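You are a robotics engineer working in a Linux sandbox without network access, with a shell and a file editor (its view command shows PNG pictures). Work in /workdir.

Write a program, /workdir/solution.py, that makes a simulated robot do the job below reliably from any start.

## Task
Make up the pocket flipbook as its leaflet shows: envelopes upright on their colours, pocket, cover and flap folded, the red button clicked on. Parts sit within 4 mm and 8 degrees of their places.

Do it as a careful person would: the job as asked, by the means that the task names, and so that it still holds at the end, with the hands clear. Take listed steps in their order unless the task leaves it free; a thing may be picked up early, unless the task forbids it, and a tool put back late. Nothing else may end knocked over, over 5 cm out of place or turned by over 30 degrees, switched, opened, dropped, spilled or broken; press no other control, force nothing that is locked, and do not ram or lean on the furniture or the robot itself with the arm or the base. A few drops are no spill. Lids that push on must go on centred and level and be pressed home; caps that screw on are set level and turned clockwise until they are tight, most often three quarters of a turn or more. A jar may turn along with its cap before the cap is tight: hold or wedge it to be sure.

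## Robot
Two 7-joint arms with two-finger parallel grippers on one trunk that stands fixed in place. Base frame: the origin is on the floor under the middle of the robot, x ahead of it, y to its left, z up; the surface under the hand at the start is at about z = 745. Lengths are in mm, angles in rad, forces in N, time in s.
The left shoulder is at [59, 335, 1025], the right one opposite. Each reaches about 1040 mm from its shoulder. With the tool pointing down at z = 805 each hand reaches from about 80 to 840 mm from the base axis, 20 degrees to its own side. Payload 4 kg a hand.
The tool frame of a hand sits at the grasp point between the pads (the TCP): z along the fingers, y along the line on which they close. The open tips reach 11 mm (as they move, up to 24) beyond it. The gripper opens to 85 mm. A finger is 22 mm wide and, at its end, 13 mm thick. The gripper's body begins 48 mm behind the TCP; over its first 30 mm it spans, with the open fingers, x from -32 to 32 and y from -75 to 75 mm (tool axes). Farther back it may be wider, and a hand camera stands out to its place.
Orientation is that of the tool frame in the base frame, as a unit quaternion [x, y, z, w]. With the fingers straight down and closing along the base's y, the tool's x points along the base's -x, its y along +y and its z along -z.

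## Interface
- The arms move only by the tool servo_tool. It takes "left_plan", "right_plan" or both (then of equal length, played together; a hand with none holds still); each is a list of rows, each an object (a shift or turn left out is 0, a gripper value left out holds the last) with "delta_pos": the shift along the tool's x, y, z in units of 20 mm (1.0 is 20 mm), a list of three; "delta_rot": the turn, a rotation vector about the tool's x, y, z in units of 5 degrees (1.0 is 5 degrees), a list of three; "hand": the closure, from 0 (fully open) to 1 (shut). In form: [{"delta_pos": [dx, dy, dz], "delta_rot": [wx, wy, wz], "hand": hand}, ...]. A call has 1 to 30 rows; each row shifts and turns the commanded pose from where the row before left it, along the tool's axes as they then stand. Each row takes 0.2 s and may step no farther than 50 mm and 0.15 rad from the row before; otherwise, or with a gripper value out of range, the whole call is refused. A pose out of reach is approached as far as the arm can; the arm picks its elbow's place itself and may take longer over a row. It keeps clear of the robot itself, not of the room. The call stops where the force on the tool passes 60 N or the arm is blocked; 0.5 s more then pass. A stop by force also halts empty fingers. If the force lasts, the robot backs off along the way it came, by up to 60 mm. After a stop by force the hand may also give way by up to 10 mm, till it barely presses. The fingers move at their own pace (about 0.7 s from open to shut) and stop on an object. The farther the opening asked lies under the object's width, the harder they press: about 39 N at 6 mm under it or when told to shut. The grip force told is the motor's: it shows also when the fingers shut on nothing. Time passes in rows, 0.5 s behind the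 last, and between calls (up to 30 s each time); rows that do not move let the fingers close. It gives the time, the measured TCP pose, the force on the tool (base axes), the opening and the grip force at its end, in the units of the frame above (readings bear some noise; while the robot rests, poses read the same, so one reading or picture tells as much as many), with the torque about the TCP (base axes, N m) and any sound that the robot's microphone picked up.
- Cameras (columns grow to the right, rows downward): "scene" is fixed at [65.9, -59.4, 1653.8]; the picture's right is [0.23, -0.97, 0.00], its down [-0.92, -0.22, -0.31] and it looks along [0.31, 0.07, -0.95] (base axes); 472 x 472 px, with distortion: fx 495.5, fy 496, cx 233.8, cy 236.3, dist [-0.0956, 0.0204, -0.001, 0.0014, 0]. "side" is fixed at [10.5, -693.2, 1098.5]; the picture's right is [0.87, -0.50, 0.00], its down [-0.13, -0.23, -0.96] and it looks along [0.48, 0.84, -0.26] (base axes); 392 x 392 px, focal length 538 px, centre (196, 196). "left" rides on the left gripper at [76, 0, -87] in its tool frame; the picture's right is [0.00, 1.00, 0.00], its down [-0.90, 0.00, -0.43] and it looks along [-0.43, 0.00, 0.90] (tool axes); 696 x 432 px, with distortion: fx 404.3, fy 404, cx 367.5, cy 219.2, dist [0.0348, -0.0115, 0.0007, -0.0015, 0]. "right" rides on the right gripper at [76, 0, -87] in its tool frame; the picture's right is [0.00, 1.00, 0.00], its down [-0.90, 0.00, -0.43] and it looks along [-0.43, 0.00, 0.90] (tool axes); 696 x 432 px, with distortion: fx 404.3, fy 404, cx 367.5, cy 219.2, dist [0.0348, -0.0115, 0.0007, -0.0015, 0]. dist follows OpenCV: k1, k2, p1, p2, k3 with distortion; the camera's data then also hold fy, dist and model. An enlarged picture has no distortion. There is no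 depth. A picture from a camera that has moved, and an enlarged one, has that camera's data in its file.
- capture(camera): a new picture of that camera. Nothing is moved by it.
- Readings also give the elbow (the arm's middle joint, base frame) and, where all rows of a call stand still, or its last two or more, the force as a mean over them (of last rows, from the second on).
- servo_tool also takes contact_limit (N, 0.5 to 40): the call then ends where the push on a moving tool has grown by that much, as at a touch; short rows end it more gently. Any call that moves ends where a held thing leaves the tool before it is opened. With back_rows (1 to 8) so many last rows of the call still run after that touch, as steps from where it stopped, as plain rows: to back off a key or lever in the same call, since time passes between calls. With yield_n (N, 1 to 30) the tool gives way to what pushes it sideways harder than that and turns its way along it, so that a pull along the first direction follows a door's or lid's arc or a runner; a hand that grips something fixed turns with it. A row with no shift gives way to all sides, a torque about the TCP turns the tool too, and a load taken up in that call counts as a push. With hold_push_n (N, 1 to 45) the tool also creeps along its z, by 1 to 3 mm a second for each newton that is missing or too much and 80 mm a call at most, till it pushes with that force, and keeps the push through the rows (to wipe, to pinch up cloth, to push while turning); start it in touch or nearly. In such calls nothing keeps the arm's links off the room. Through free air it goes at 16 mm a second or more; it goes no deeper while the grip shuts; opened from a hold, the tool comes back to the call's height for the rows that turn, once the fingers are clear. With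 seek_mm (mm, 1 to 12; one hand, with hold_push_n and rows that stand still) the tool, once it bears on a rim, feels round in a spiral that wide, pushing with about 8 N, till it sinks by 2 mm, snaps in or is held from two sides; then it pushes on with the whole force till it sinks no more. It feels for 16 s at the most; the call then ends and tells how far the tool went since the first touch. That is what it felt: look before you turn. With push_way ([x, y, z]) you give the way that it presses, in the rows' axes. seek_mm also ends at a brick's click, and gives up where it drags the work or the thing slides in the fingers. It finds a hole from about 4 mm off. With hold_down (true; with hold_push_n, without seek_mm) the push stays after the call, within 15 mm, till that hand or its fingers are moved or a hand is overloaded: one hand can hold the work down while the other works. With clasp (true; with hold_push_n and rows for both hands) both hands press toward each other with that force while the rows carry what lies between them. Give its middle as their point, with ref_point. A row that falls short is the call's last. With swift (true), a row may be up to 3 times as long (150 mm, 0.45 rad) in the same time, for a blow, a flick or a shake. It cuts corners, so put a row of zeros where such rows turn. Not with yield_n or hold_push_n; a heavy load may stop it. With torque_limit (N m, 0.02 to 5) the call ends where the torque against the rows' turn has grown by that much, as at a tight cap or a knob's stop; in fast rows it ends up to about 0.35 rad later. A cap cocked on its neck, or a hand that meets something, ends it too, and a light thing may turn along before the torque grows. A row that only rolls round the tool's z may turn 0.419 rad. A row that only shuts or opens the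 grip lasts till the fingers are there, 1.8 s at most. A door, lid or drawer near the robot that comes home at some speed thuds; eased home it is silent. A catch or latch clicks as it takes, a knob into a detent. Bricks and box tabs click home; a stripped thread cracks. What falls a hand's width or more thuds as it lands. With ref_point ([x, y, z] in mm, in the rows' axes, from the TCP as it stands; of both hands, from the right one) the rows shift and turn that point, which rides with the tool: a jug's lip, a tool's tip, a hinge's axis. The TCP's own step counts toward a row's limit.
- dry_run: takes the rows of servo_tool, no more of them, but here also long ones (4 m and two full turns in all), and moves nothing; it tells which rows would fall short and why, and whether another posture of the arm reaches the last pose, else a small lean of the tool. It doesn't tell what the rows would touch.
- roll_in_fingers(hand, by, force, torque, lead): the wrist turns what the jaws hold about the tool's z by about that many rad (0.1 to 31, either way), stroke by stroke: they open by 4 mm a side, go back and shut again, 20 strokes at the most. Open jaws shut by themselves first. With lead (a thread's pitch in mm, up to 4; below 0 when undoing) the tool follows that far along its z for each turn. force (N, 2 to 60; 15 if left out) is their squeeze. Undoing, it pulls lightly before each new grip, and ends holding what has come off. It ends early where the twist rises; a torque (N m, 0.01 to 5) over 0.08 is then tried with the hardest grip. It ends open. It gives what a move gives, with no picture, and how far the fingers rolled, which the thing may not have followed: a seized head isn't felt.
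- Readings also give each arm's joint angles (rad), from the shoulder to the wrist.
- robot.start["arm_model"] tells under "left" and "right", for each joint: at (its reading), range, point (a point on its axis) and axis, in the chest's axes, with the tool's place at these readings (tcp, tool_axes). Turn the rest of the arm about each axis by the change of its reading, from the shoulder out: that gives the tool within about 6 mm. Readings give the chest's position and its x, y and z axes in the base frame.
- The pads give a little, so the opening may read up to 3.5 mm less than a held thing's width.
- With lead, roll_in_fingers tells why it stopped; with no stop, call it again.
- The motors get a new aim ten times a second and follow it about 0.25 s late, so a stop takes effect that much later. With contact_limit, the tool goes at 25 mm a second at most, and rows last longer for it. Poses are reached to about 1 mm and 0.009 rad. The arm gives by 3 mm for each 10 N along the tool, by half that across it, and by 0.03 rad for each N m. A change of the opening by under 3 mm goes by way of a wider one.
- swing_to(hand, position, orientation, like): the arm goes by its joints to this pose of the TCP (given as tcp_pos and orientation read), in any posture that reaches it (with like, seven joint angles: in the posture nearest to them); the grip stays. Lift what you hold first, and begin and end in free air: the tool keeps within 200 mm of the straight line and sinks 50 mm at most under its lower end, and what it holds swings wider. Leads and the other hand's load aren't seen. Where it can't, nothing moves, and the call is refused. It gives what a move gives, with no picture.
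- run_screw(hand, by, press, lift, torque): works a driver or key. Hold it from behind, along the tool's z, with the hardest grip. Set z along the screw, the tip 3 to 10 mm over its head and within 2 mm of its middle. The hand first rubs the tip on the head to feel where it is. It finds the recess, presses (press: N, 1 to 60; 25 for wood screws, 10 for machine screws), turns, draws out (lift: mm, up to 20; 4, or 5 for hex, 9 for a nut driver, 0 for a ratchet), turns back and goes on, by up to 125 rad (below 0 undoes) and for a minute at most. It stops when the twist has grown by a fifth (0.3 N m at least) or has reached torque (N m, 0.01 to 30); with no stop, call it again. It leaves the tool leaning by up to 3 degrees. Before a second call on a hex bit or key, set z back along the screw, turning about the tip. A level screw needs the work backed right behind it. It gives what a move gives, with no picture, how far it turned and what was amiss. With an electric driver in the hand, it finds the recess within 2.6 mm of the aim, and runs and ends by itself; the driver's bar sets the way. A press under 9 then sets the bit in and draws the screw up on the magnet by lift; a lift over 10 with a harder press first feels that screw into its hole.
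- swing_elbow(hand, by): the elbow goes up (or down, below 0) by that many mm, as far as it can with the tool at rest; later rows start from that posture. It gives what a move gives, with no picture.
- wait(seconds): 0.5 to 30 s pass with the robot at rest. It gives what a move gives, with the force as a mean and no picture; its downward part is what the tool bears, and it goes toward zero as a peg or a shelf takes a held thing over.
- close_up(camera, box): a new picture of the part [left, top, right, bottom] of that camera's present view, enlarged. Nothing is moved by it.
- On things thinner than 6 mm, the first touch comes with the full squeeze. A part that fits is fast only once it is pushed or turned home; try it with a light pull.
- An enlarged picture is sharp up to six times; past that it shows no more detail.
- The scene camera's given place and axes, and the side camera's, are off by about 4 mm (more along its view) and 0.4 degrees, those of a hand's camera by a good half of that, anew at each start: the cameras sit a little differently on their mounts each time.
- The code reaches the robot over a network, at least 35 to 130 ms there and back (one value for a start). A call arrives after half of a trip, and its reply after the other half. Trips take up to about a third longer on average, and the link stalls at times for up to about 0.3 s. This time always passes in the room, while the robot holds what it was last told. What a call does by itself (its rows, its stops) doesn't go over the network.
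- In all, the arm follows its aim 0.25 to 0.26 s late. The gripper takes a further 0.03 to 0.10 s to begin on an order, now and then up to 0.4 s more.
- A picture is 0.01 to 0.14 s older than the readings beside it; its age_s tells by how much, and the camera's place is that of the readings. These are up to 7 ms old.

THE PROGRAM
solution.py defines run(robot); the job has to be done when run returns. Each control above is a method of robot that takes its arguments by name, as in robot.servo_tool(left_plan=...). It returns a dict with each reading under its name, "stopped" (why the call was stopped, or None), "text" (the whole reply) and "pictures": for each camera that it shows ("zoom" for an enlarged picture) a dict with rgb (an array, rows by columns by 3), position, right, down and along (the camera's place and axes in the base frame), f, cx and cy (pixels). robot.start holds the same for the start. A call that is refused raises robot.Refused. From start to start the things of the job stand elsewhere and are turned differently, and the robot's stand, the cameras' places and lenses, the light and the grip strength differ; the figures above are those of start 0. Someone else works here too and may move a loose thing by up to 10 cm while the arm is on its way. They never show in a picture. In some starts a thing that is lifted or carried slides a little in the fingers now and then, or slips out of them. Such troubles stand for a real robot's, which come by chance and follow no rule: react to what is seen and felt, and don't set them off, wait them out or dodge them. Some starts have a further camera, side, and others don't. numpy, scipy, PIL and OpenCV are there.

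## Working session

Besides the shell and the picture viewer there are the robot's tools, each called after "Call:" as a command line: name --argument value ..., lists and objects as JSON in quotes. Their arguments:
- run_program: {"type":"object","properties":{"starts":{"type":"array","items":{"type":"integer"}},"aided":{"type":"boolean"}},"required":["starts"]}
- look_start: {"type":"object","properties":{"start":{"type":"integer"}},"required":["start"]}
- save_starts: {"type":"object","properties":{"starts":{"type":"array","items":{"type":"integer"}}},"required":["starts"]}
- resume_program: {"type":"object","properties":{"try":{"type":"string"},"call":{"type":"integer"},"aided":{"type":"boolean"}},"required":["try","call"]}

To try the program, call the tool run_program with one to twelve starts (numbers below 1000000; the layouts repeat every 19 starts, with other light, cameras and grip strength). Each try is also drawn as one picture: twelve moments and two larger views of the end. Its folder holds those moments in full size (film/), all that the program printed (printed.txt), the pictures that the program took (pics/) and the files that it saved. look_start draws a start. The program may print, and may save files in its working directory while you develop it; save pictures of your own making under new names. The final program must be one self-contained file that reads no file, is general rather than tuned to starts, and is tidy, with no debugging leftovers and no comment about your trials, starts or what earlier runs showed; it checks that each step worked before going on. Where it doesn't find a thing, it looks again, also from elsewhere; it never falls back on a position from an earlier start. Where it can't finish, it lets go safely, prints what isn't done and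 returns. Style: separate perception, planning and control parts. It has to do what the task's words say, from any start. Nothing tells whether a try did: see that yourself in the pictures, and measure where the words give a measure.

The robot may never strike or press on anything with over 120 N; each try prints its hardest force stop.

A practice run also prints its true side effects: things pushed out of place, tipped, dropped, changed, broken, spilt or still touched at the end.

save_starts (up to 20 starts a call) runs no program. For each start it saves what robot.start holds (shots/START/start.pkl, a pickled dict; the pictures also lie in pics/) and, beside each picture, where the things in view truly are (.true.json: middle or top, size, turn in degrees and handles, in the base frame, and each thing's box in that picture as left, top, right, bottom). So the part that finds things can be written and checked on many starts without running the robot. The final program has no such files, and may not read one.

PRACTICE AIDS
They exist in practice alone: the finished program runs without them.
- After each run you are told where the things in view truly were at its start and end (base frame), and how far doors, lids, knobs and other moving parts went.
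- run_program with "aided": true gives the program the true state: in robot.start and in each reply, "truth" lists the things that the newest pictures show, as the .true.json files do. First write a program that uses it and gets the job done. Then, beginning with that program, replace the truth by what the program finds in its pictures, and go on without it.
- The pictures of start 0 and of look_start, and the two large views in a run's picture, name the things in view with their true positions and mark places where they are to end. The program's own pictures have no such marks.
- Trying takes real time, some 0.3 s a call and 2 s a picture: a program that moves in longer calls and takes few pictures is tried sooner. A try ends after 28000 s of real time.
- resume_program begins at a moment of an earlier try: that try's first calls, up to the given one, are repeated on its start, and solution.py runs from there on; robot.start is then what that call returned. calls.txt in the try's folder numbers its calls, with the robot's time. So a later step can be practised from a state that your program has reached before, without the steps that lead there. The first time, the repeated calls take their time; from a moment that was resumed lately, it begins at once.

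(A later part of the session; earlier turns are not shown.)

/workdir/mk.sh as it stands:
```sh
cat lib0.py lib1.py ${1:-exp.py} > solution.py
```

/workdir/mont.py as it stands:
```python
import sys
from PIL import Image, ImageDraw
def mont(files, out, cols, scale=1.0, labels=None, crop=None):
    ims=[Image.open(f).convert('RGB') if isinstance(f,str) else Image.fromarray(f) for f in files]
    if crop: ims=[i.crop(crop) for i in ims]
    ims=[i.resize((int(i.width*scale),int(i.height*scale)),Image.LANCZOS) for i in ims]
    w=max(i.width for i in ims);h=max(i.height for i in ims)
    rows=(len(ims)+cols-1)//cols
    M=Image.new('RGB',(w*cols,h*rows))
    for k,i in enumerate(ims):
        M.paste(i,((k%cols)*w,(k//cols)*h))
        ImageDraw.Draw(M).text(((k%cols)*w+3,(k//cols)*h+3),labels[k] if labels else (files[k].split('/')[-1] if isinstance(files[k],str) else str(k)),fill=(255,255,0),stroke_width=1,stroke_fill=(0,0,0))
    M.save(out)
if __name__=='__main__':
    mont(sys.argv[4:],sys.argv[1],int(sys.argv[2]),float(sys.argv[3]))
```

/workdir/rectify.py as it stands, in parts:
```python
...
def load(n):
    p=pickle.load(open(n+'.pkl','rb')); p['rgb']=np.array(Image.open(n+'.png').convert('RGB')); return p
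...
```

```bash
cd /workdir && python3 -c "
import pickle
s=pickle.load(open('shots/12/start.pkl','rb'))
print([k for k in s]); print(s['text'][:1500])
for h in ('left','right'):
    print(h); 
    for k,v in s['arm_model'][h].items(): print(' ',k,v)
for i in range(19):
    s=pickle.load(open(f'shots/{i}/start.pkl','rb'))
    print(i,s['chest position'],s['chest axes'][0],s['left_tcp_pos'],s['right_tcp_pos'],s['left_joint angles'],list(s['pictures']))
"; cat runs/012_start0/printed.txt | tail -30
```

```text
['stopped', 'text', 't', 'left_tcp_pos', 'left_orientation', 'left_ft_force', 'left_moment', 'left_gripper_width', 'left_finger_force', 'left_joint angles', 'left_elbow', 'right_tcp_pos', 'right_orientation', 'right_ft_force', 'right_moment', 'right_gripper_width', 'right_finger_force', 'right_joint angles', 'right_elbow', 'chest position', 'chest axes', 'pictures', 'arm_model']
t: 0.0
left_tcp_pos: [507.4, 194.5, 986.0]
left_orientation: [-0.001, 1.0, 0.0, 0.0]
left_ft_force: [0.0, -0.6, -0.4]
left_moment: [-0.02, 0.03, 0.01]
left_gripper_width: 85.0
left_finger_force: 0.2
left_joint angles: [-0.089, 0.497, -0.595, 1.494, 0.286, 1.237, 2.597]
left_elbow: [257.0, 353.6, 1396.8]
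right_tcp_pos: [461.6, -286.9, 1083.2]
right_orientation: [0.0, 1.0, 0.0, 0.0]
right_ft_force: [0.1, 0.8, -0.2]
right_moment: [0.0, 0.02, -0.04]
right_gripper_width: 85.2
right_finger_force: 0.0
right_joint angles: [-0.724, 0.541, -1.389, 1.459, 0.532, 1.573, 2.508]
right_elbow: [212.2, -478.4, 1389.9]
chest position: [0.3, 0.1, 1024.8]
chest axes: [[1.0, 0.0004, 0.0], [-0.0004, 1.0, 0.0], [0.0, 0.0, 1.0]]
left
  at [-0.08919, 0.4969, -0.59586, 1.49453, 0.28693, 1.23814, 2.5967]
  range [[-3.05433, 3.05433], [-2.19911, 2.19911], [-3.05433, 3.05433], [0.03491, 2.53073], [-3.05433, 3.05433], [-2.04204, 2.04204], [-3.05433, 3.05433]]
  point [[60.0, 330.0, -128.4], [59.5, 335.4, 0.0], [158.9, 350.6, 184.9], [256.1, 354.0, 371.6], [422.0, 246.5, 305.2], [507.5, 194.5, 270.7], [507.5, 194.3, 103.2]]
  axis [[0.0, 0.0, -1.0], [-0.0891, 0.996, 0.0], [0.4749, 0.0425, 0.879], [0.4177, 0.8683, -0.2676], [0.8086, -0.4895, -0.3264], [0.5179, 0.8555, 0.0], [0.0001, -0.0001, -1.0]]
  slides [False, False, False, False, False, False, False]
  tcp [507.5, 194.3, -38.8]
  tool_axes [[-1.0, -0.0005, -0.0001], [-0.0005, 1.0, -0.0001], [0.0001, -0.0001, -1.0]]
right
  at [-0.72379, 0.54123, -1.38841, 1.45927, 0.5318, 1.57254, 2.50804]
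  range [[-3.05433, 3.05433], [-2.19911, 2.19911], [-3.05433, 3.05433], [0.03491, 2.53073], [-3.05433, 3.05433], [-2.04204, 2.04204], [-3.05433, 3.05433]]
  point [[60.0, -330.0, -128.4], [56.4, -334.0, 0.0], [133.4, -410.6, 180.3], [211.4, -478.0, 363.8], [376.1, -350.1, 367.6], [461.4, -287.3, 367.9], [461.4, -287.1, 200.4]]
  axis [[0.0, 0.0, 1.0], [0.6623, 0.7493, 0.0], [-0.3861, 0.3412, -0.857], [-0.5114, 0.6941, 0.5067], [-0.8059, -0.592, -0.0025], [-0.592, 0.8059, -0.0004], [-0.0008, -0.0002, 1.0]]
  slides [False, False, False, False, False, False, False]
  tcp [461.5, -287.1, 58.4]
  tool_axes [[-1.0, 0.0, -0.0008], [0.0, 1.0, 0.0002], [0.0008, 0.0002, -1.0]]
0 [-0.1, -0.0, 1025.0] [1.0, 0.0, 0.0] [512.0, 182.8, 988.9] [414.1, -199.6, 1085.8] [-0.127, 0.541, -0.717, 1.459, 0.361, 1.274, 2.519] ['scene', 'right', 'left', 'side']
1 [-0.0, 0.0, 1024.7] [1.0, 0.0004, 0.0] [521.8, 153.3, 996.1] [474.6, -265.3, 1020.7] [-0.04, 0.572, -0.693, 1.374, 0.365, 1.321, 2.478] ['scene', 'right', 'left', 'side']
2 [0.0, -0.0, 1024.7] [1.0, 0.0004, 0.0] [506.3, 198.1, 1043.5] [495.0, -224.4, 1016.1] [-0.155, 0.473, -0.712, 1.37, 0.305, 1.408, 2.592] ['scene', 'right', 'left', 'side']
3 [-0.1, 0.1, 1024.6] [1.0, 0.0004, 0.0] [448.4, 102.4, 1033.9] [475.3, -263.9, 1071.1] [0.187, 0.4, -0.51, 1.45, 0.197, 1.342, 2.435] ['scene', 'right', 'left', 'side']
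4 [-0.0, 0.1, 1024.8] [1.0, 0.0, 0.0] [512.6, 180.6, 978.8] [430.4, -161.7, 1069.9] [-0.12, 0.553, -0.71, 1.475, 0.37, 1.251, 2.508] ['scene', 'right', 'left', 'side']
5 [0.1, -0.0, 1024.8] [1.0, 0.0004, 0.0] [434.2, 150.5, 1055.1] [471.8, -270.2, 1063.5] [-0.019, 0.325, -0.644, 1.508, 0.197, 1.374, 2.505] ['scene', 'right', 'left', 'side']
6 [0.0, -0.1, 1024.8] [1.0, 0.0, 0.0] [431.3, 330.9, 1060.4] [373.2, -47.2, 1032.2] [-0.939, 0.682, -1.681, 1.616, 0.679, 1.604, 2.396] ['scene', 'right', 'left', 'side']
7 [0.1, -0.1, 1024.7] [1.0, 0.0, 0.0] [440.1, 319.3, 1063.9] [443.4, -122.2, 1051.7] [-0.883, 0.691, -1.665, 1.581, 0.689, 1.621, 2.372] ['scene', 'right', 'left', 'side']
8 [0.1, 0.1, 1024.8] [1.0, 0.0004, 0.0] [441.8, 126.6, 1079.7] [517.6, -354.4, 1019.4] [0.213, 0.319, -0.393, 1.393, 0.12, 1.454, 2.541] ['scene', 'right', 'left', 'side']
9 [0.1, 0.0, 1024.8] [1.0, 0.0004, 0.0] [434.7, 412.6, 1052.7] [375.2, -27.7, 1028.1] [0.625, 0.281, 1.107, 1.653, -0.255, 1.365, -2.623] ['scene', 'right', 'left', 'side']
10 [0.0, -0.2, 1024.6] [1.0, 0.0004, 0.0] [481.7, 333.7, 1032.7] [516.8, -167.7, 990.7] [0.784, 0.457, 1.201, 1.588, -0.431, 1.395, -2.683] ['scene', 'right', 'left', 'side']
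11 [-0.1, -0.0, 1024.8] [1.0, 0.0004, 0.0] [447.8, 104.3, 1064.0] [507.4, -315.7, 992.0] [0.274, 0.361, -0.372, 1.381, 0.131, 1.422, 2.499] ['scene', 'right', 'left', 'side']
12 [0.3, 0.1, 1024.8] [1.0, 0.0004, 0.0] [507.4, 194.5, 986.0] [461.6, -286.9, 1083.2] [-0.089, 0.497, -0.595, 1.494, 0.286, 1.237, 2.597] ['scene', 'right', 'left', 'side']
13 [0.1, -0.1, 1024.9] [1.0, 0.0004, 0.0] [452.6, 81.3, 1034.8] [523.3, -345.5, 992.7] [0.312, 0.415, -0.382, 1.4, 0.155, 1.354, 2.443] ['scene', 'right', 'left', 'side']
14 [-0.1, -0.0, 1024.9] [1.0, 0.0004, 0.0] [442.5, 124.9, 1082.3] [490.9, -233.8, 1071.0] [0.115, 0.344, -0.548, 1.377, 0.178, 1.47, 2.487] ['scene', 'right', 'left', 'side']
15 [0.0, 0.0, 1024.9] [1.0, 0.0004, 0.0] [448.4, 101.6, 1066.3] [474.0, -266.2, 1079.0] [0.251, 0.372, -0.417, 1.367, 0.148, 1.435, 2.478] ['scene', 'right', 'left', 'side']
16 [0.0, 0.2, 1024.9] [1.0, 0.0004, 0.0] [525.0, 141.1, 1010.7] [495.7, -222.8, 1041.3] [0.038, 0.557, -0.602, 1.318, 0.312, 1.358, 2.508] ['scene', 'right', 'left', 'side']
17 [0.0, 0.1, 1024.6] [1.0, 0.0004, 0.0] [525.2, 139.1, 977.7] [492.7, -230.0, 1020.9] [0.03, 0.592, -0.616, 1.381, 0.344, 1.278, 2.477] ['scene', 'right', 'left', 'side']
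18 [0.1, -0.1, 1024.8] [1.0, 0.0004, 0.0] [494.3, 225.8, 1018.4] [553.0, -295.7, 978.7] [-0.255, 0.454, -0.747, 1.492, 0.312, 1.318, 2.621] ['scene', 'right', 'left', 'side']
hold [-22.8, 8.6, 5.3]
 t 111.2 left [324.0, 27.7, 772.7] F [-1.7, 2.5, 12.3] w 44.6 1.5
 t 120.2 right [260.8, -93.0, 853.0] F [-0.3, -0.1, 0.6] w 45.3 0.0
[61.0, -104.9, 74.2]
under t 123.7 right [269.2, -87.8, 847.9] F [0.3, 0.7, 0.5] w 45.3 0.0
[60.8, -39.3, 67.5]
touch {'gusset': 0.9, 'pocket': 20.0, 'spine': 0.5, 'cover': 3.9, 'wing': 0.5, 'flap': 22.0} [([0.2, 0.5, 10.0], -69.0, 0)] F [-2.1, 1.4, 12.6] [0.8, -0.3, 0.7]
(-38, 66.0) {'gusset': 0.9, 'pocket': 20.0, 'spine': 0.5, 'cover': 3.9, 'wing': 0.5, 'flap': 22.0} [([0.2, 0.5, 10.0], -69.0, 0)] F [-1.2, 0.7, 11.8] [0.1, 0.3, 0.0]
(-35, 66.0) {'gusset': 0.9, 'pocket': 20.0, 'spine': 0.5, 'cover': 3.9, 'wing': 0.5, 'flap': 22.0} [([0.2, 0.5, 10.0], -69.0, 0)] F [-1.3, 0.8, 12.4] [0.6, 0.0, -0.5]
(-33, 66.0) {'gusset': 0.9, 'pocket': 20.0, 'spine': 0.5, 'cover': 3.9, 'wing': 0.5, 'flap': 22.0} [([0.2, 0.5, 10.0], -69.0, 0)] F [-1.4, 1.5, 11.7] [0.2, -0.2, -0.6]
(-31, 66.0) {'gusset': 0.9, 'pocket': 20.0, 'spine': 0.5, 'cover': 3.9, 'wing': 0.5, 'flap': 22.0} [([0.2, 0.5, 10.0], -69.0, 0)] F [-1.7, 1.0, 12.5] [0.6, -0.9, -0.7]
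(-29, 66.0) {'gusset': 0.9, 'pocket': 20.0, 'spine': 0.5, 'cover': 3.9, 'wing': 0.5, 'flap': 22.0} [([0.2, 0.5, 10.0], -69.0, 0)] F [-0.9, 0.9, 12.2] [0.1, 0.8, -0.4]
(-27, 66.0) {'gusset': 0.9, 'pocket': 20.0, 'spine': 0.5, 'cover': 3.9, 'wing': 0.5, 'flap': 22.0} [([0.2, 0.5, 10.0], -69.0, 0)] F [-1.8, 0.7, 11.8] [-0.3, 0.0, -0.7]
(-25, 66.0) {'gusset': 0.9, 'pocket': 20.0, 'spine': 0.5, 'cover': 3.9, 'wing': 0.5, 'flap': 22.0} [([0.2, 0.5, 10.0], -69.0, 0)] F [-1.1, 1.2, 11.8] [-0.3, 0.3, 0.3]
free {'gusset': 0.9, 'pocket': 20.0, 'spine': 0.5, 'cover': 3.9, 'wing': 0.5, 'flap': 22.0} [([0.2, 0.5, 10.0], -69.0, 0)] F [-1.6, 0.9, 11.1] [-0.7, 0.4, 0.1]
hold [66.5, -50.7, 64.7]
 t 184.9 right [305.6, -88.5, 829.7] F [0.3, -0.4, -0.5] w 0.0 28.3
held {'gusset': 0.9, 'pocket': 20.0, 'spine': -0.5, 'cover': 3.9, 'wing': 0.5, 'flap': 22.0} [([0.2, 0.5, 10.0], -69.0, 0)] F [0.2, 0.3, 0.6] [0.3, -0.4, -0.5]
table [-154.7, 58.7, 64.1]
table {'gusset': 0.9, 'pocket': 20.0, 'spine': -0.5, 'cover': 3.9, 'wing': 0.5, 'flap': 22.0} [([0.2, 0.5, 10.0], -69.0, 0)] F [0.1, -0.7, -0.2] [0.6, 0.5, -0.3]
```

```bash
cd /workdir && mkdir -p src && cat > src/a_geom.py <<'EOF'
import numpy as np
import cv2
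from functools import lru_cache
from scipy.spatial import cKDTree
from scipy.spatial.transform import Rotation

UP = np.array([0.0, 0.0, 1.0])
DOWN = np.diag([-1.0, 1.0, -1.0])
TABLE = 745.0
FULL_OPEN = 85.5
PAD = 6.35


def turn(axis, degrees):
    axis = np.asarray(axis, float)
    return Rotation.from_rotvec(axis / np.linalg.norm(axis) * np.radians(degrees)).as_matrix()


def heading(degrees):
    a = np.radians(degrees)
    return np.array([np.cos(a), np.sin(a), 0.0])


def wrap(degrees):
    return (degrees + 180.0) % 360.0 - 180.0


def tip_reach(width):
    """How far the fingertips stand out beyond the TCP at this opening."""
    return float(np.interp(width, [0, 20, 43, 60, 73, 85], [24, 24, 22.1, 19, 15.3, 10.8]))


class Frame:
    """A frame on the table: u to the thing's right, v toward its top, z up."""

    def __init__(self, x, y, yaw, z=TABLE):
        self.origin = np.array([x, y, z], float)
        self.yaw = float(yaw)
        self.rot = turn(UP, yaw)
        self.u, self.v = self.rot[:, 0], self.rot[:, 1]

    def at(self, u, v, z=0.0):
        return self.origin + self.rot @ np.array([u, v, z], float)

    def local(self, point):
        return (np.asarray(point, float) - self.origin) @ self.rot

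    def tool(self, roll=0.0, lean=0.0, toward=0.0):
        """Tool axes. Roll 0 closes along u with the camera toward -v; the wrist leans toward an azimuth."""
        return self.rot @ turn(heading(toward + 90), lean) @ turn(UP, 90 + roll) @ DOWN
EOF
cat > src/c_kin.py <<'EOF'


class Kinematics:
    """One arm's joints: exact forward model, and postures from its ideal shoulder-elbow-wrist form."""

    def __init__(self, model, chest):
        self.at = np.array(model["at"])
        self.range = np.array(model["range"])
        self.points = np.array(model["point"]) + chest
        self.axes = np.array(model["axis"])
        self.axes /= np.linalg.norm(self.axes, axis=1)[:, None]
        self.tcp = np.array(model["tcp"]) + chest
        self.rot = Rotation.from_matrix(np.array(model["tool_axes"]).T).as_matrix()
        tcp, self.rot_zero, points, axes = self.forward(np.zeros(7))
        self.signs = np.sign([axes[i][1 if i % 2 else 2] for i in range(7)])
        self.shoulder = np.array([points[0][0], points[0][1], points[1][2]])
        self.upper, self.fore, self.hand = np.diff([points[1][2], points[3][2], points[5][2], tcp[2]])
        self.outward = np.sign(self.shoulder[1])

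    def forward(self, joints):
        rot, shift, points, axes = np.eye(3), np.zeros(3), [], []
        turns = Rotation.from_rotvec(self.axes * (joints - self.at)[:, None]).as_matrix()
        for axis, point, step in zip(self.axes, self.points, turns):
            points.append(rot @ point + shift)
            axes.append(rot @ axis)
            shift = shift + rot @ (point - step @ point)
            rot = rot @ step
        return rot @ self.tcp + shift, rot @ self.rot, np.array(points), np.array(axes)

    def posture(self, pos, rot, swivel):
        """Joint angles with the elbow swung outward from the top by `swivel` degrees, or None."""
        wrist = pos - self.hand * rot[:, 2]
        span = np.linalg.norm(wrist - self.shoulder)
        bend = (span ** 2 - self.upper ** 2 - self.fore ** 2) / (2 * self.upper * self.fore)
        if abs(bend) >= 1:
            return None
        line = (wrist - self.shoulder) / span
        top = UP - line * line[2]
        top /= np.linalg.norm(top)
        angle = np.radians(swivel)
        out = np.cos(angle) * top + np.sin(angle) * self.outward * np.cross(top, line)
        along = (span ** 2 + self.upper ** 2 - self.fore ** 2) / (2 * span)
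        elbow = self.shoulder + along * line + np.sqrt(self.upper ** 2 - along ** 2) * out
        upper, fore = (elbow - self.shoulder) / self.upper, (wrist - elbow) / self.fore
        hinge = np.cross(upper, fore)
        hinge /= np.linalg.norm(hinge)
        first = zyz(np.column_stack([np.cross(hinge, upper), hinge, upper]))
        last = zyz(np.array([np.cross(hinge, fore), hinge, fore]) @ rot @ self.rot_zero.T)
        return np.array([*first, np.arccos(bend), *last]) * self.signs

    def ease(self, joints):
        """The least distance (rad) of a posture from a joint's stop or from a singular joint."""
        if joints is None:
            return -1.0
        room = np.minimum(joints - self.range[:, 0], self.range[:, 1] - joints)
        room[3] = min(3 * (self.range[3, 1] - joints[3]), joints[3] - 0.2)
        return float(min(room.min(), abs(joints[1]) - 0.05, abs(joints[5]) - 0.1))


def zyz(m):
    return np.arctan2(m[1, 2], m[0, 2]), np.arccos(np.clip(m[2, 2], -1, 1)), np.arctan2(m[2, 1], -m[2, 0])
EOF
cat > t2.py <<'EOF'
exec(open('src/a_geom.py').read()+open('src/c_kin.py').read())
import pickle
np.set_printoptions(precision=2,suppress=True,linewidth=150)
for i in (12,9):
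  s=pickle.load(open(f'shots/{i}/start.pkl','rb'))
  for h in('left','right'):
    k=Kinematics(s['arm_model'][h],np.array(s['chest position']))
    print(h,k.signs,k.shoulder,k.upper,k.fore,k.hand,s[h+'_joint angles'])
    p=np.array(s[h+'_tcp_pos']);R=Rotation.from_quat(s[h+'_orientation']).as_matrix()
    for sw in(-20,0,20,40,60):
        q=k.posture(p,R,sw); f=k.forward(q); print(sw,q,f[0]-p,np.degrees(Rotation.from_matrix(f[1]@R.T).magnitude()).round(2),f[2][3],round(k.ease(q),2))
EOF
python3 t2.py
```

```text
left [-1.  1.  1.  1.  1.  1.  1.] [  60.3  330.1 1024.8] 420.79702462743194 314.2942190965448 309.50001843831706 [-0.089, 0.497, -0.595, 1.494, 0.286, 1.237, 2.597]
-20 [ 0.73  0.49  0.67  1.51 -0.32  1.25  3.13] [ 6.45 -3.66 -3.79] 0.01 [ 216.47  200.11 1393.36] -0.08
0 [ 0.29  0.43 -0.    1.51 -0.    1.2   2.85] [-0.33 -1.31 -0.02] 0.0 [ 228.14  284.73 1408.03] 0.21
20 [-0.14  0.49 -0.67  1.51  0.32  1.25  2.56] [-7.3   0.49  3.75] 0.0 [ 253.53  363.74 1397.16] 0.44
40 [-0.37  0.65 -1.15  1.51  0.6   1.37  2.31] [-11.16   2.56   7.05] 0.01 [ 292.06  428.65 1362.07] 0.6
60 [-0.44  0.85 -1.49  1.51  0.85  1.55  2.11] [-12.39   5.93   9.5 ] 0.01 [ 338.12  472.93 1307.01] 0.49
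right [ 1.  1. -1.  1. -1.  1. -1.] [  60.3 -329.9 1024.8] 420.767597595187 314.387456215617 309.4999552575848 [-0.724, 0.541, -1.389, 1.459, 0.532, 1.573, 2.508]
-20 [ 0.79  0.32  0.95  1.49 -0.26  1.47 -2.98] [10.01  4.31 -3.21] 0.01 [ 162.01 -239.21 1422.99] 0.07
0 [ 0.11  0.22  0.    1.49 -0.    1.43  3.03] [-0.2   1.38  0.  ] 0.02 [ 152.48 -325.51 1435.35] 0.02
20 [-0.57  0.32 -0.95  1.49  0.26  1.47  2.77] [-10.79   2.12   3.23] 0.02 [ 161.97 -405.27 1426.18] 0.27
40 [-0.77  0.5  -1.41  1.49  0.49  1.57  2.52] [-14.98   1.     6.07] 0.02 [ 194.85 -474.27 1396.6 ] 0.45
60 [-0.77  0.7  -1.7   1.49  0.7   1.72  2.3 ] [-16.64  -2.6    8.18] 0.02 [ 242.78 -524.96 1350.18] 0.32
left [-1.  1.  1.  1.  1.  1.  1.] [  60.1  330.  1024.8] 420.73156185293215 314.2850970930408 309.5003940023403 [0.625, 0.281, 1.107, 1.653, -0.255, 1.365, -2.623]
-20 [ 0.57  0.3   1.04  1.63 -0.27  1.36 -2.63] [11.95 -1.38 -3.28] 0.01 [ 174.49  267.08 1424.87] 0.25
0 [-0.22  0.19 -0.    1.63 -0.    1.32 -2.92] [ 0.34 -1.25  0.03] 0.01 [ 135.11  352.08 1438.23] 0.13
20 [-1.    0.3  -1.04  1.63  0.27  1.36  3.07] [-10.11  -6.31   3.33] 0.01 [ 117.21  435.54 1428.16] -0.01
40 [-1.17  0.51 -1.47  1.63  0.51  1.47  2.8 ] [-14.06  -6.42   6.22] 0.01 [ 127.02  516.97 1395.91] 0.26
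60 [-1.16  0.72 -1.74  1.63  0.71  1.64  2.56] [-16.64  -3.33   8.36] 0.01 [ 157.74  584.76 1345.35] 0.41
right [ 1.  1. -1.  1. -1.  1. -1.] [  60.1 -330.  1024.8] 420.79783019569595 314.3715104525759 309.50001734402963 [0.705, 0.328, -0.079, 1.522, 0.026, 1.293, 2.356]
-20 [ 1.3   0.41  0.78  1.52 -0.29  1.33  2.66] [ 4.71  7.59 -3.52] 0.01 [ 113.02 -168.38 1409.8 ] 0.36
0 [0.76 0.32 0.   1.52 0.   1.29 2.38] [-0.91  1.02  0.03] 0.01 [ 160.7  -240.96 1423.62] 0.27
20 [ 0.23  0.41 -0.78  1.52  0.29  1.33  2.1 ] [-7.7  -4.35  3.56] 0.01 [ 219.13 -299.8  1413.32] 0.36
40 [ 0.01  0.58 -1.27  1.52  0.55  1.45  1.85] [-10.42  -7.91   6.68] 0.01 [ 285.68 -337.84 1380.13] 0.53
60 [-0.04  0.78 -1.59  1.52  0.78  1.62  1.63] [ -9.84 -11.6    9.  ] 0.01 [ 351.24 -352.86 1328.07] 0.43
```

```bash
cd /workdir && cat > src/e_ctl.py <<'EOF'


class Failed(Exception):
    """A step could not be done."""


class Arm:
    """One arm: keeps the pose that was commanded and turns waypoints into rows."""

    def __init__(self, robot, name, readings):
        self.robot, self.name, self.readings = robot, name, readings
        self.model = Kinematics(robot.start["arm_model"][name], np.array(readings["chest position"]))
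        self.short = False
        self.sync()

    @property
    def pos(self):
        return np.array(self.readings[self.name + "_tcp_pos"], float)

    @property
    def rot(self):
        return Rotation.from_quat(self.readings[self.name + "_orientation"]).as_matrix()

    @property
    def force(self):
        return np.array(self.readings[self.name + "_ft_force"], float)

    @property
    def width(self):
        return float(self.readings[self.name + "_gripper_width"])

    @property
    def squeeze(self):
        return float(self.readings[self.name + "_finger_force"])

    @property
    def joints(self):
        return np.array(self.readings[self.name + "_joint angles"], float)

    def sync(self):
        self.aim, self.aim_rot = self.pos, self.rot

    def rows(self, way, step, turn_step):
        pos, rot, rows = self.aim, self.aim_rot, []
        for goal, goal_rot in way:
            spin = Rotation.from_matrix(rot.T @ goal_rot).as_rotvec()
            count = max(1, int(np.ceil(max(np.linalg.norm(goal - pos) / step, np.linalg.norm(spin) / turn_step))))
            for _ in range(count):
                rows.append({"delta_pos": (rot.T @ (goal - pos) / count / 20).tolist(),
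                             "delta_rot": (np.degrees(spin / count) / 5).tolist()})
                rot = rot @ Rotation.from_rotvec(spin / count).as_matrix()
            pos = goal
        return rows

    def play(self, rows, **limits):
        """Run rows; True if a touch stopped them."""
        self.short = False
        for first in range(0, len(rows), 30):
            reply = self.robot.servo_tool(**{self.name + "_plan": rows[first:first + 30]}, **limits)
            self.readings.update(reply)
            self.short = "out of reach" in reply["text"]
            if reply["stopped"] or self.short:
                self.sync()
                return bool(reply["stopped"])
        return False

    def follow(self, way, step=40.0, turn_step=0.12, width=None, rest=0, **limits):
        rows = self.rows(way, step, turn_step) + [{} for _ in range(rest)]
        if width is not None:
            rows[0]["hand"] = closure(width)
        self.aim, self.aim_rot = way[-1]
        return self.play(rows, **limits)

    def go(self, pos, rot=None, **options):
        return self.follow([(np.asarray(pos, float), self.aim_rot if rot is None else rot)], **options)

    def shift(self, by, **options):
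        return self.go(self.aim + by, **options)

    def settle(self, pos, rot=None, **options):
        """Go to a pose in free air and take out what error is left."""
        rot = self.aim_rot if rot is None else rot
        self.go(pos, rot, rest=1, **options)
        self.sync()
        self.go(pos, rot)

    def grip(self, width):
        self.play([{"hand": closure(width)}, {}])

    def swing(self, pos, rot, joints):
        self.readings.update(self.robot.swing_to(
            hand=self.name, position=pos.tolist(), orientation=Rotation.from_matrix(rot).as_quat().tolist(),
            like=joints.tolist()))
        self.sync()


def closure(width):
    return float(np.clip(1 - width / FULL_OPEN, 0, 1))
EOF
cat > src/x_dev.py <<'EOF'

# ---- experiment helpers
import pickle
from PIL import Image
np.set_printoptions(precision=1,suppress=True,linewidth=170)
Z=UP
MODEL=%MODEL%
def cs(a): return np.cos(np.radians(a)),np.sin(np.radians(a))
def proj(pic,P):
    d=np.atleast_2d(P)-pic['position']
    x=d@pic['right']/(d@pic['along']);y=d@pic['down']/(d@pic['along'])
    if 'dist' in pic:
        k1,k2,p1,p2,k3=pic['dist'];r2=x*x+y*y;k=1+k1*r2+k2*r2**2+k3*r2**3
        x,y=x*k+2*p1*x*y+p2*(r2+2*x*x),y*k+p1*(r2+2*y*y)+2*p2*x*y
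    return np.c_[pic['cx']+pic['f']*x,pic['cy']+pic.get('fy',pic['f'])*y]
def save(pic,name):
    Image.fromarray(pic['rgb']).save(name+'.png')
    pickle.dump({k:v for k,v in pic.items() if k!='rgb'},open(name+'.pkl','wb'))
class Dev:
    def __init__(s,robot,B):
        s.r=robot; s.B=B; s.rd=dict(robot.start)
        if 'arm_model' not in robot.start: robot.start['arm_model']=MODEL
        s.L=Arm(robot,'left',s.rd); s.R=Arm(robot,'right',s.rd); s.cams={}
    def cam(s,c):
        if c not in s.cams or c in('left','right'): s.cams[c]=s.r.capture(camera=c)['pictures'][c]
        return s.cams[c]
    def zoom(s,name,c,r=70,cam='side'):
        pic=s.cam(cam); H,W=pic['rgb'].shape[:2]
        u,v=proj(pic,c)[0]; r=r*pic['f']/np.linalg.norm(c-pic['position'])
        o=s.r.close_up(camera=cam,box=[int(b) for b in np.clip([u-r,v-r,u+r,v+r],0,[W,H,W,H])])
        if name: save(o['pictures']['zoom'],name)
        return o
    def info(s,tag,pic=None,c=(-20,-10,25),r=110,cams=('side','scene')):
        T=[]
        for cam in cams: T+=s.zoom(pic and pic+'_'+cam,s.B.at(*c),r,cam).get('truth',[])
        d={t['name'].split()[-1]:t['now'] for t in T if 'now' in t}
        bk=[(s.B.local(t['centre'])[:2],t['yaw'],t['tilt']) for t in T if t['name']=='scored flipbook']
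        print(tag,{k:d[k] for k in ('gusset','pocket','spine','cover','wing','flap') if k in d},*bk[:1],'FL',s.L.force@s.B.rot,'FR',s.R.force@s.B.rot,flush=True)
        return T
    def extra(s,tag=''):
        t=[e for e in s.rd['text'].split('chest axes')[1].split('\n')[1:] if 'changed by as much' not in e]
        if t or s.rd['stopped']: print('  >>',tag,s.rd['stopped'],t)
    def swing(s,a,poses,width=None):
        best=max(range(-20,81,10),key=lambda sw:min(a.model.ease(a.model.posture(p,R,sw)) for p,R in poses)-abs(sw-30)*0.002)
        p,R=poses[0]; q=a.model.posture(p,R,best)
        print('swing',a.name,best,round(min(a.model.ease(a.model.posture(p,R,best)) for p,R in poses),2),np.round(q,2).tolist())
        if a.pos[2]<860: a.go([*a.pos[:2],880],step=30)
        if width is not None: a.grip(width)
        a.swing(p,R,q)
    def park(s,a): s.swing(a,[(np.array([400,330*a.model.outward,950]),turn(Z,-60*-a.model.outward)@DOWN)])
    def hold(s,a,u,v,z,R,w=0,f=4):
        off=lowpt(R,w); B=s.B
        s.swing(a,[(B.at(u,v,z+100)-off,R),(B.at(u,v,z)-off,R)],w)
        a.settle(B.at(u,v,z+8)-off,R,step=20)
        a.go(B.at(u,v,z-6)-off,R,step=2,contact_limit=2); print('hold',B.local(a.pos+off))
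        a.shift(-f*Z,step=1,rest=2)
def fork(R,w,toward):
    return R@np.array([0,np.sign(R[:,1]@toward)*w/2,tip_reach(w)])
def lowpt(R,w):
    c=[R@np.array([x,sg*y,tip_reach(w)]) for x in(-8,8) for y in (w/2,w/2+6.35) for sg in(1,-1)]
    z=min(q[2] for q in c); return np.mean([q for q in c if q[2]<z+0.3],0)
EOF
cat > mkx.py <<'EOF'
import pickle
m=pickle.load(open('shots/12/start.pkl','rb'))['arm_model']
src=''.join(open('src/'+f).read() for f in('a_geom.py','c_kin.py','e_ctl.py','x_dev.py')).replace('%MODEL%',repr(m))
open('solution.py','w').write(src+open('exp.py').read())
EOF
cat > exp.py <<'EOF'
def run(robot):
    B=Frame(481,-29,-108.8); d=Dev(robot,B); L,R=d.L,d.R
    for name,a,c,yaw,(u,v) in [('blue',R,[514,-235],-75,(0,31)),('green',R,[431,-257],-75,(-93.2,-31)),('red',L,[483,156],-87,(-93.2,31)),('cream',L,[397,151],-87,(0,-31))]:
        E=Frame(*c,yaw); Q=E.tool(); r=tip_reach(62)
        d.swing(a,[(E.at(0,0,120),Q),(E.at(0,0,30),Q),(B.at(u,v,30),B.tool())],74)
        a.settle(E.at(0,0,11.8+r),Q,step=25)
        a.grip(58); print(name,a.width,a.squeeze)
        a.shift(40*Z,step=20)
        a.settle(B.at(u,v,45),B.tool())
        a.go(B.at(u,v,8+r),step=10)
        a.go(B.at(u,v,-3+r),step=2,contact_limit=2)
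        a.grip(69); a.shift(30*Z,step=20); a.grip(0)
        a.go(B.at(u,v,12+24),step=10)
        a.go(B.at(u,v,24),step=2,contact_limit=3)
        a.shift(-4.5*Z,step=1,rest=4); print(a.force); d.extra()
        a.shift(50*Z,step=20)
        if name in('green','cream'): d.park(a)
    T=d.info('env','env')
    print([(B.local(t['centre']),t['yaw'],t['tilt']) for t in T if 'hook' in t['name']][:4])
    Q=B.tool(-90,25,180); d.hold(L,-22,8,4,Q,44)
    d.info('held','held')
    w=46; Q=B.tool(90,25,-90); off=fork(Q,w,-B.v)
    d.swing(R,[(B.at(29,-106,100)-off,Q),(B.at(29,-106,4)-off,Q),(B.at(29,-40,4)-off,Q)],w)
    R.settle(B.at(29,-106,12)-off,Q,step=20)
    R.go(B.at(29,-106,4)-off,step=4); R.go(B.at(29,-95,4)-off,step=4)
    for lo,hi in((10,60),(60,100),(100,130)):
        R.follow([(B.at(29,-64.7-r*cs(t)[0],1+r*cs(t)[1])-off,Q) for t in np.arange(lo,hi+1,10) for r in [np.interp(t,[10,130],[30,24])]],step=5,rest=3)
        d.info(f'arc{hi}',f'arc{hi}')
EOF
python3 mkx.py
```

```text
(no output)
```

Call:
run_program --starts '[12]' --aided true

```text
start 12: the program ran to its end; ended at 147 s after 101 calls; force stops 0; side effects: folio pocket is still touched; folio cream is still touched; folio blue is still touched; picture: runs/014_start12/film.png
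truly, at the start (base frame, mm): scored flipbook middle [481.0, -29.0, 755.0], turned -109.0 degrees; hook-backed envelope middle [483.0, 156.0, 759.0], turned -87.0 degrees; hook-backed envelope middle [431.0, -257.0, 759.0], turned -75.0 degrees; hook-backed envelope middle [514.0, -235.0, 759.0], turned -75.0 degrees; hook-backed envelope middle [397.0, 151.0, 759.0], turned -87.0 degrees; closure button middle [338.0, 53.0, 751.0], turned -123.0 degrees; snowy roof middle [472.0, 248.0, 775.0], turned -90.0 degrees; window wall middle [569.0, 280.0, 780.0], turned -90.0 degrees; tall fir half middle [631.0, 260.0, 797.0], turned -90.0 degrees; envelope rest middle [440.0, 153.0, 751.0], turned 3.0 degrees; gable wall middle [631.0, 344.0, 806.0], turned -90.0 degrees; scored flipbook cover middle [511.0, 60.0, 751.0], turned to 6.9 degrees (shut 90.0, open 0.0); short fir half middle [569.0, 364.0, 785.0], turned -90.0 degrees; battery tea light middle [370.0, 255.0, 763.0], turned -90.0 degrees; scored flipbook spine middle [496.0, 16.0, 746.0], turned to -0.0 degrees (shut 90.0, open 0.0); scored flipbook gusset middle [422.0, -9.0, 746.0], turned to -0.0 degrees (shut 90.0, open 0.0)
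truly, at the end (base frame, mm): scored flipbook middle [482.0, -28.0, 755.0], turned -109.0 degrees; hook-backed envelope middle [541.0, 50.0, 751.0], turned -109.0 degrees; hook-backed envelope middle [482.0, 69.0, 751.0], turned -109.0 degrees; hook-backed envelope middle [515.0, -37.0, 748.0], turned -109.0 degrees; hook-backed envelope middle [454.0, -18.0, 748.0], turned -109.0 degrees; closure button middle [338.0, 53.0, 751.0], turned -123.0 degrees; scored flipbook spine middle [497.0, 17.0, 746.0], turned to 0.5 degrees (shut 90.0, open 0.0); scored flipbook pocket middle [426.0, -21.0, 759.0], turned to 116.5 degrees (shut 90.0, open 0.0); scored flipbook gusset middle [423.0, -8.0, 746.0], turned to 8.5 degrees (shut 90.0, open 0.0); scored flipbook wing middle [467.0, -74.0, 746.0], turned to 0.5 degrees (shut 90.0, open 0.0); scored flipbook closure flap middle [460.0, -95.0, 752.0], turned to 22.0 degrees (shut 90.0, open 0.0); scored flipbook cover middle [512.0, 60.0, 749.0], turned to 3.7 degrees (shut 90.0, open 0.0); envelope rest middle [440.0, 153.0, 751.0], turned 3.0 degrees; envelope rest middle [472.0, -246.0, 751.0], turned 15.0 degrees; pocket flipbook leaflet middle [722.0, -27.0, 878.0], turned -99.0 degrees; snowy roof middle [472.0, 248.0, 775.0], turned -90.0 degrees
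truly, parts that move: scored flipbook cover turns from 90 (shut) to 0 (open) degrees: 6.9 at the start, 2.9 to 6.9 on the way, 3.7 at the end; scored flipbook spine turns from 90 (shut) to 0 (open) degrees: -0 at the start, -3.2 to 0.5 on the way, 0.5 at the end; scored flipbook gusset turns from 90 (shut) to 0 (open) degrees: -0 at the start, -0 to 12.4 on the way, 8.5 at the end; scored flipbook closure flap turns from 90 (shut) to 0 (open) degrees: 22 at the start, 22 to 22 on the way, 22 at the end; scored flipbook wing turns from 90 (shut) to 0 (open) degrees: -0 at the start, -0 to 0.5 on the way, 0.5 at the end; scored flipbook pocket turns from 90 (shut) to 0 (open) degrees: 20 at the start, 20 to 116.6 on the way, 116.5 at the end
swing right 60 0.72 [-0.51, 1.0, -1.37, 1.72, 1.02, 1.32, 2.33]
blue 61.9 8.4
[-1.8 -2.2  7. ]
swing right 50 0.77 [-0.63, 0.82, -1.34, 2.0, 0.91, 1.12, 2.28]
green 62.0 9.1
[-1.7 -2.   8.9]
swing right 60 0.65 [-1.0, 0.8, -1.71, 1.98, 0.81, 1.39, 1.13]
swing left 50 0.79 [-0.3, 0.89, -1.22, 1.74, 0.9, 1.19, 1.91]
red 61.9 8.7
[-1.7  1.5  7.1]
swing left 50 0.77 [-0.33, 0.82, -1.34, 1.99, 0.91, 1.12, 1.68]
cream 61.9 9.1
[-0.9  1.3  7.3]
swing left 60 0.65 [-1.0, 0.8, -1.71, 1.98, 0.81, 1.39, 1.13]
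env {} (array([-0.9, -0.3]), -109.0, 0) FL [ 0.5 -0.2  0.6] FR [ 0.4  0.4 -0.3]
[(array([-94.1,  31.3,   5. ]), -109.0, 4), (array([-93.7, -31.9,   5. ]), -109.0, 4), (array([-4.3, 34.4,  3. ]), -109.0, 0), (array([ -1.4, -30.1,   3. ]), -109.0, 0)]
swing left 60 0.72 [-0.19, 1.08, -1.27, 1.51, 0.72, 1.02, -2.3]
hold [-23.3  10.1   5.3]
held {'gusset': 0.9, 'pocket': 20.0, 'spine': 0.5, 'cover': 3.7, 'wing': 0.5, 'flap': 22.0} (array([-1.3,  0.6]), -109.0, 0) FL [-0.9 -2.9  6.8] FR [-1.  -0.   0.2]
swing right 40 0.69 [0.34, 0.75, -1.1, 1.96, 1.2, 1.26, 2.36]
arc60 {'gusset': 12.4, 'pocket': 47.4, 'spine': 0.5, 'cover': 3.7, 'wing': 0.5, 'flap': 22.0} (array([-1.3,  0.6]), -109.0, 0) FL [-0.4 -2.   6.6] FR [-0.3 -0.9  0.6]
arc100 {'gusset': 11.1, 'pocket': 87.2, 'spine': 0.5, 'cover': 3.7, 'wing': 0.5, 'flap': 22.0} (array([-1.3,  0.6]), -109.0, 0) FL [-0.2 -0.8  6.7] FR [ 0.3  0.2 -0.2]
arc130 {'gusset': 8.5, 'pocket': 116.5, 'spine': 0.5, 'cover': 3.7, 'wing': 0.5, 'flap': 22.0} (array([-1.3,  0.6]), -109.0, 0) FL [-0.5 -2.   7.3] FR [-0.5 -0.4  0. ]
```

```bash
cd /workdir/runs/014_start12 && python3 ../../mont.py ../../view/a.png 3 1.0 env_scene.png env_side.png held_side.png arc60_side.png arc130_side.png arc130_scene.png; tail -22 calls.txt | cut -c1-150
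```

```text
80 121.8 s swing_to
81 123.6 s servo_tool
82 124.4 s servo_tool
83 125.9 s servo_tool
84 127.7 s servo_tool
85 127.8 s close_up
86 128.0 s close_up
87 129.6 s servo_tool
88 133.8 s swing_to
89 135.6 s servo_tool
90 136.4 s servo_tool
91 137.4 s servo_tool
92 138.6 s servo_tool
93 141.6 s servo_tool
94 141.7 s close_up
95 141.9 s close_up
96 144.2 s servo_tool
97 144.3 s close_up
98 144.5 s close_up
99 146.7 s servo_tool
100 146.8 s close_up
101 147.0 s close_up
```

View /workdir/view/a.png

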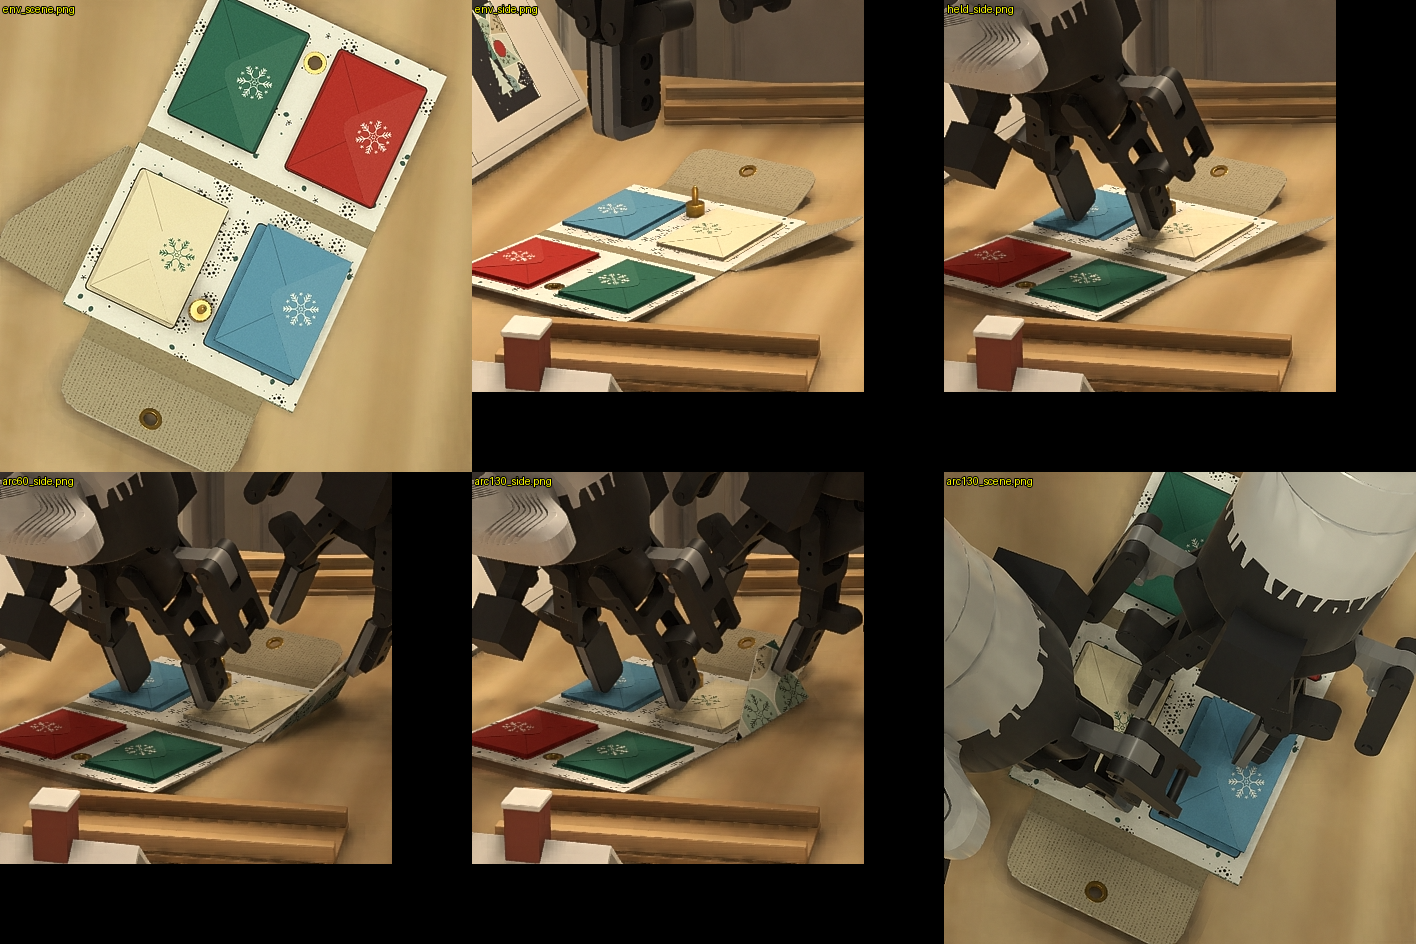

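```bash
cd /workdir && cat > exp.py <<'EOF'
def run(robot):
    B=Frame(481.7,-28,-108.8); d=Dev(robot,B); L,R=d.L,d.R
    L.aim=L.pos-2*Z; L.shift(-1.5*Z,step=1)
    w=46; Q=B.tool(90,25,-90); off=fork(Q,w,-B.v)
    R.follow([(B.at(29,v,z)-off,Q) for v,z in((-43,15),(-39,11))],step=4)
    R.go(B.at(29,-39,4)-off,step=2,contact_limit=3); print('touch',B.local(R.pos+off)); d.info('touch')
    R.shift(-1.5*Z,step=1)
    for k in range(5):
        R.shift(3*B.v,step=1.5,rest=2); print(B.local(R.pos+off)); d.info(f'drag{k}',f'drag{k}')
    R.follow([(B.at(29,v,z)-off,Q) for v,z in((-40,20),(-70,45),(-70,80))],step=8)
    d.info('free','free')
    R.shift(60*Z+40*B.u)
    L.shift(60*Z,step=15)
    d.park(L)
    d.info('free2','free2')
EOF
python3 mkx.py
```

```text
(no output)
```

Call:
resume_program --try "runs/014_start12" --call 99 --aided true

```text
start 12: the program ran to its end; ended at 178 s after 32 calls; force stops 0; side effects: none; picture: runs/015_start12/film.png
truly, at the start (base frame, mm): scored flipbook middle [481.0, -29.0, 755.0], turned -109.0 degrees; hook-backed envelope middle [483.0, 156.0, 759.0], turned -87.0 degrees; hook-backed envelope middle [431.0, -257.0, 759.0], turned -75.0 degrees; hook-backed envelope middle [514.0, -235.0, 759.0], turned -75.0 degrees; hook-backed envelope middle [397.0, 151.0, 759.0], turned -87.0 degrees; closure button middle [338.0, 53.0, 751.0], turned -123.0 degrees; snowy roof middle [472.0, 248.0, 775.0], turned -90.0 degrees; window wall middle [569.0, 280.0, 780.0], turned -90.0 degrees; tall fir half middle [631.0, 260.0, 797.0], turned -90.0 degrees; envelope rest middle [440.0, 153.0, 751.0], turned 3.0 degrees; gable wall middle [631.0, 344.0, 806.0], turned -90.0 degrees; scored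 flipbook cover middle [511.0, 60.0, 751.0], turned to 6.9 degrees (shut 90.0, open 0.0); short fir half middle [569.0, 364.0, 785.0], turned -90.0 degrees; battery tea light middle [370.0, 255.0, 763.0], turned -90.0 degrees; scored flipbook spine middle [496.0, 16.0, 746.0], turned to -0.0 degrees (shut 90.0, open 0.0); scored flipbook gusset middle [422.0, -9.0, 746.0], turned to -0.0 degrees (shut 90.0, open 0.0)
truly, at the end (base frame, mm): scored flipbook middle [491.0, -30.0, 755.0], turned -105.0 degrees; hook-backed envelope middle [545.0, 52.0, 750.0], turned -105.0 degrees; hook-backed envelope middle [485.0, 67.0, 750.0], turned -105.0 degrees; hook-backed envelope middle [524.0, -36.0, 748.0], turned -105.0 degrees; hook-backed envelope middle [462.0, -20.0, 748.0], turned -105.0 degrees; closure button middle [338.0, 53.0, 751.0], turned -123.0 degrees; scored flipbook pocket middle [429.0, -25.0, 762.0], turned to 87.8 degrees (shut 90.0, open 0.0); scored flipbook closure flap middle [472.0, -98.0, 753.0], turned to 22.0 degrees (shut 90.0, open 0.0); scored flipbook gusset middle [430.0, -14.0, 746.0], turned to 15.4 degrees (shut 90.0, open 0.0); scored flipbook wing middle [478.0, -77.0, 746.0], turned to 0.5 degrees (shut 90.0, open 0.0); snowy roof middle [472.0, 248.0, 775.0], turned -90.0 degrees; battery tea light middle [370.0, 255.0, 763.0], turned -90.0 degrees; scored flipbook spine middle [503.0, 16.0, 746.0], turned to -0.1 degrees (shut 90.0, open 0.0); scored flipbook cover middle [515.0, 60.0, 748.0], turned to 3.8 degrees (shut 90.0, open 0.0); short fir half middle [569.0, 364.0, 785.0], turned -90.0 degrees; window wall middle [569.0, 280.0, 780.0], turned -90.0 degrees
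truly, parts that move: scored flipbook cover turns from 90 (shut) to 0 (open) degrees: 6.9 at the start, 2.9 to 6.9 on the way, 3.8 at the end; scored flipbook spine turns from 90 (shut) to 0 (open) degrees: -0 at the start, -3.2 to 0.5 on the way, -0.1 at the end; scored flipbook gusset turns from 90 (shut) to 0 (open) degrees: -0 at the start, -0 to 36.7 on the way, 15.4 at the end; scored flipbook closure flap turns from 90 (shut) to 0 (open) degrees: 22 at the start, 22 to 22 on the way, 22 at the end; scored flipbook wing turns from 90 (shut) to 0 (open) degrees: -0 at the start, -0 to 0.5 on the way, 0.5 at the end; scored flipbook pocket turns from 90 (shut) to 0 (open) degrees: 20 at the start, 20 to 155.8 on the way, 87.8 at the end
touch [ 29.2 -37.8  10.5]
touch {'gusset': 8.9, 'pocket': 155.8, 'spine': 0.5, 'cover': 3.8, 'wing': 0.5, 'flap': 22.0} (array([1.8, 0.9]), -108.0, 0) FL [-1.1  0.5  1.3] FR [ 0.1 -0.5  1.2]
[ 28.7 -36.1   9.5]
drag0 {'gusset': 16.5, 'pocket': 151.2, 'spine': 0.5, 'cover': 3.8, 'wing': 0.5, 'flap': 22.0} (array([1.8, 0.9]), -108.0, 0) FL [-0.8  0.9  1.9] FR [ 1.8 -3.1  4.7]
[ 27.9 -34.2   9.4]
drag1 {'gusset': 20.8, 'pocket': 148.2, 'spine': 0.4, 'cover': 3.8, 'wing': 0.5, 'flap': 22.0} (array([1.2, 2.8]), -108.0, 0) FL [-0.3  0.9  1.8] FR [ 0.7 -3.5  4.7]
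[ 27.9 -30.4   9.7]
drag2 {'gusset': 25.2, 'pocket': 145.2, 'spine': 0.4, 'cover': 3.8, 'wing': 0.5, 'flap': 22.0} (array([0.2, 5.7]), -107.0, 0) FL [-0.   0.9  1.2] FR [ 0.6 -2.7  5. ]
[ 28.1 -27.8   9.4]
drag3 {'gusset': 30.1, 'pocket': 141.8, 'spine': 0.4, 'cover': 3.8, 'wing': 0.5, 'flap': 22.0} (array([-0.1,  6.6]), -106.0, 0) FL [-0.5  0.7  0.5] FR [ 0.7 -2.3  4. ]
[ 28.5 -24.4   9.2]
drag4 {'gusset': 36.7, 'pocket': 137.2, 'spine': 0.4, 'cover': 3.8, 'wing': 0.5, 'flap': 22.0} (array([-1.1,  9.4]), -105.0, 0) FL [0.3 0.2 2. ] FR [ 0.9 -3.   4.3]
free {'gusset': 15.5, 'pocket': 87.8, 'spine': 0.3, 'cover': 3.8, 'wing': 0.5, 'flap': 22.0} (array([-1.1,  9.4]), -105.0, 0) FL [ 1.  -0.6  2. ] FR [-0.1  0.4 -0.3]
swing left 60 0.65 [-1.0, 0.8, -1.71, 1.98, 0.81, 1.39, 1.13]
free2 {'gusset': 15.4, 'pocket': 87.8, 'spine': -0.1, 'cover': 3.8, 'wing': 0.5, 'flap': 22.0} (array([-1.1,  9.4]), -105.0, 0) FL [-0.2  0.2  0.8] FR [-0.   0.4  0.9]
```

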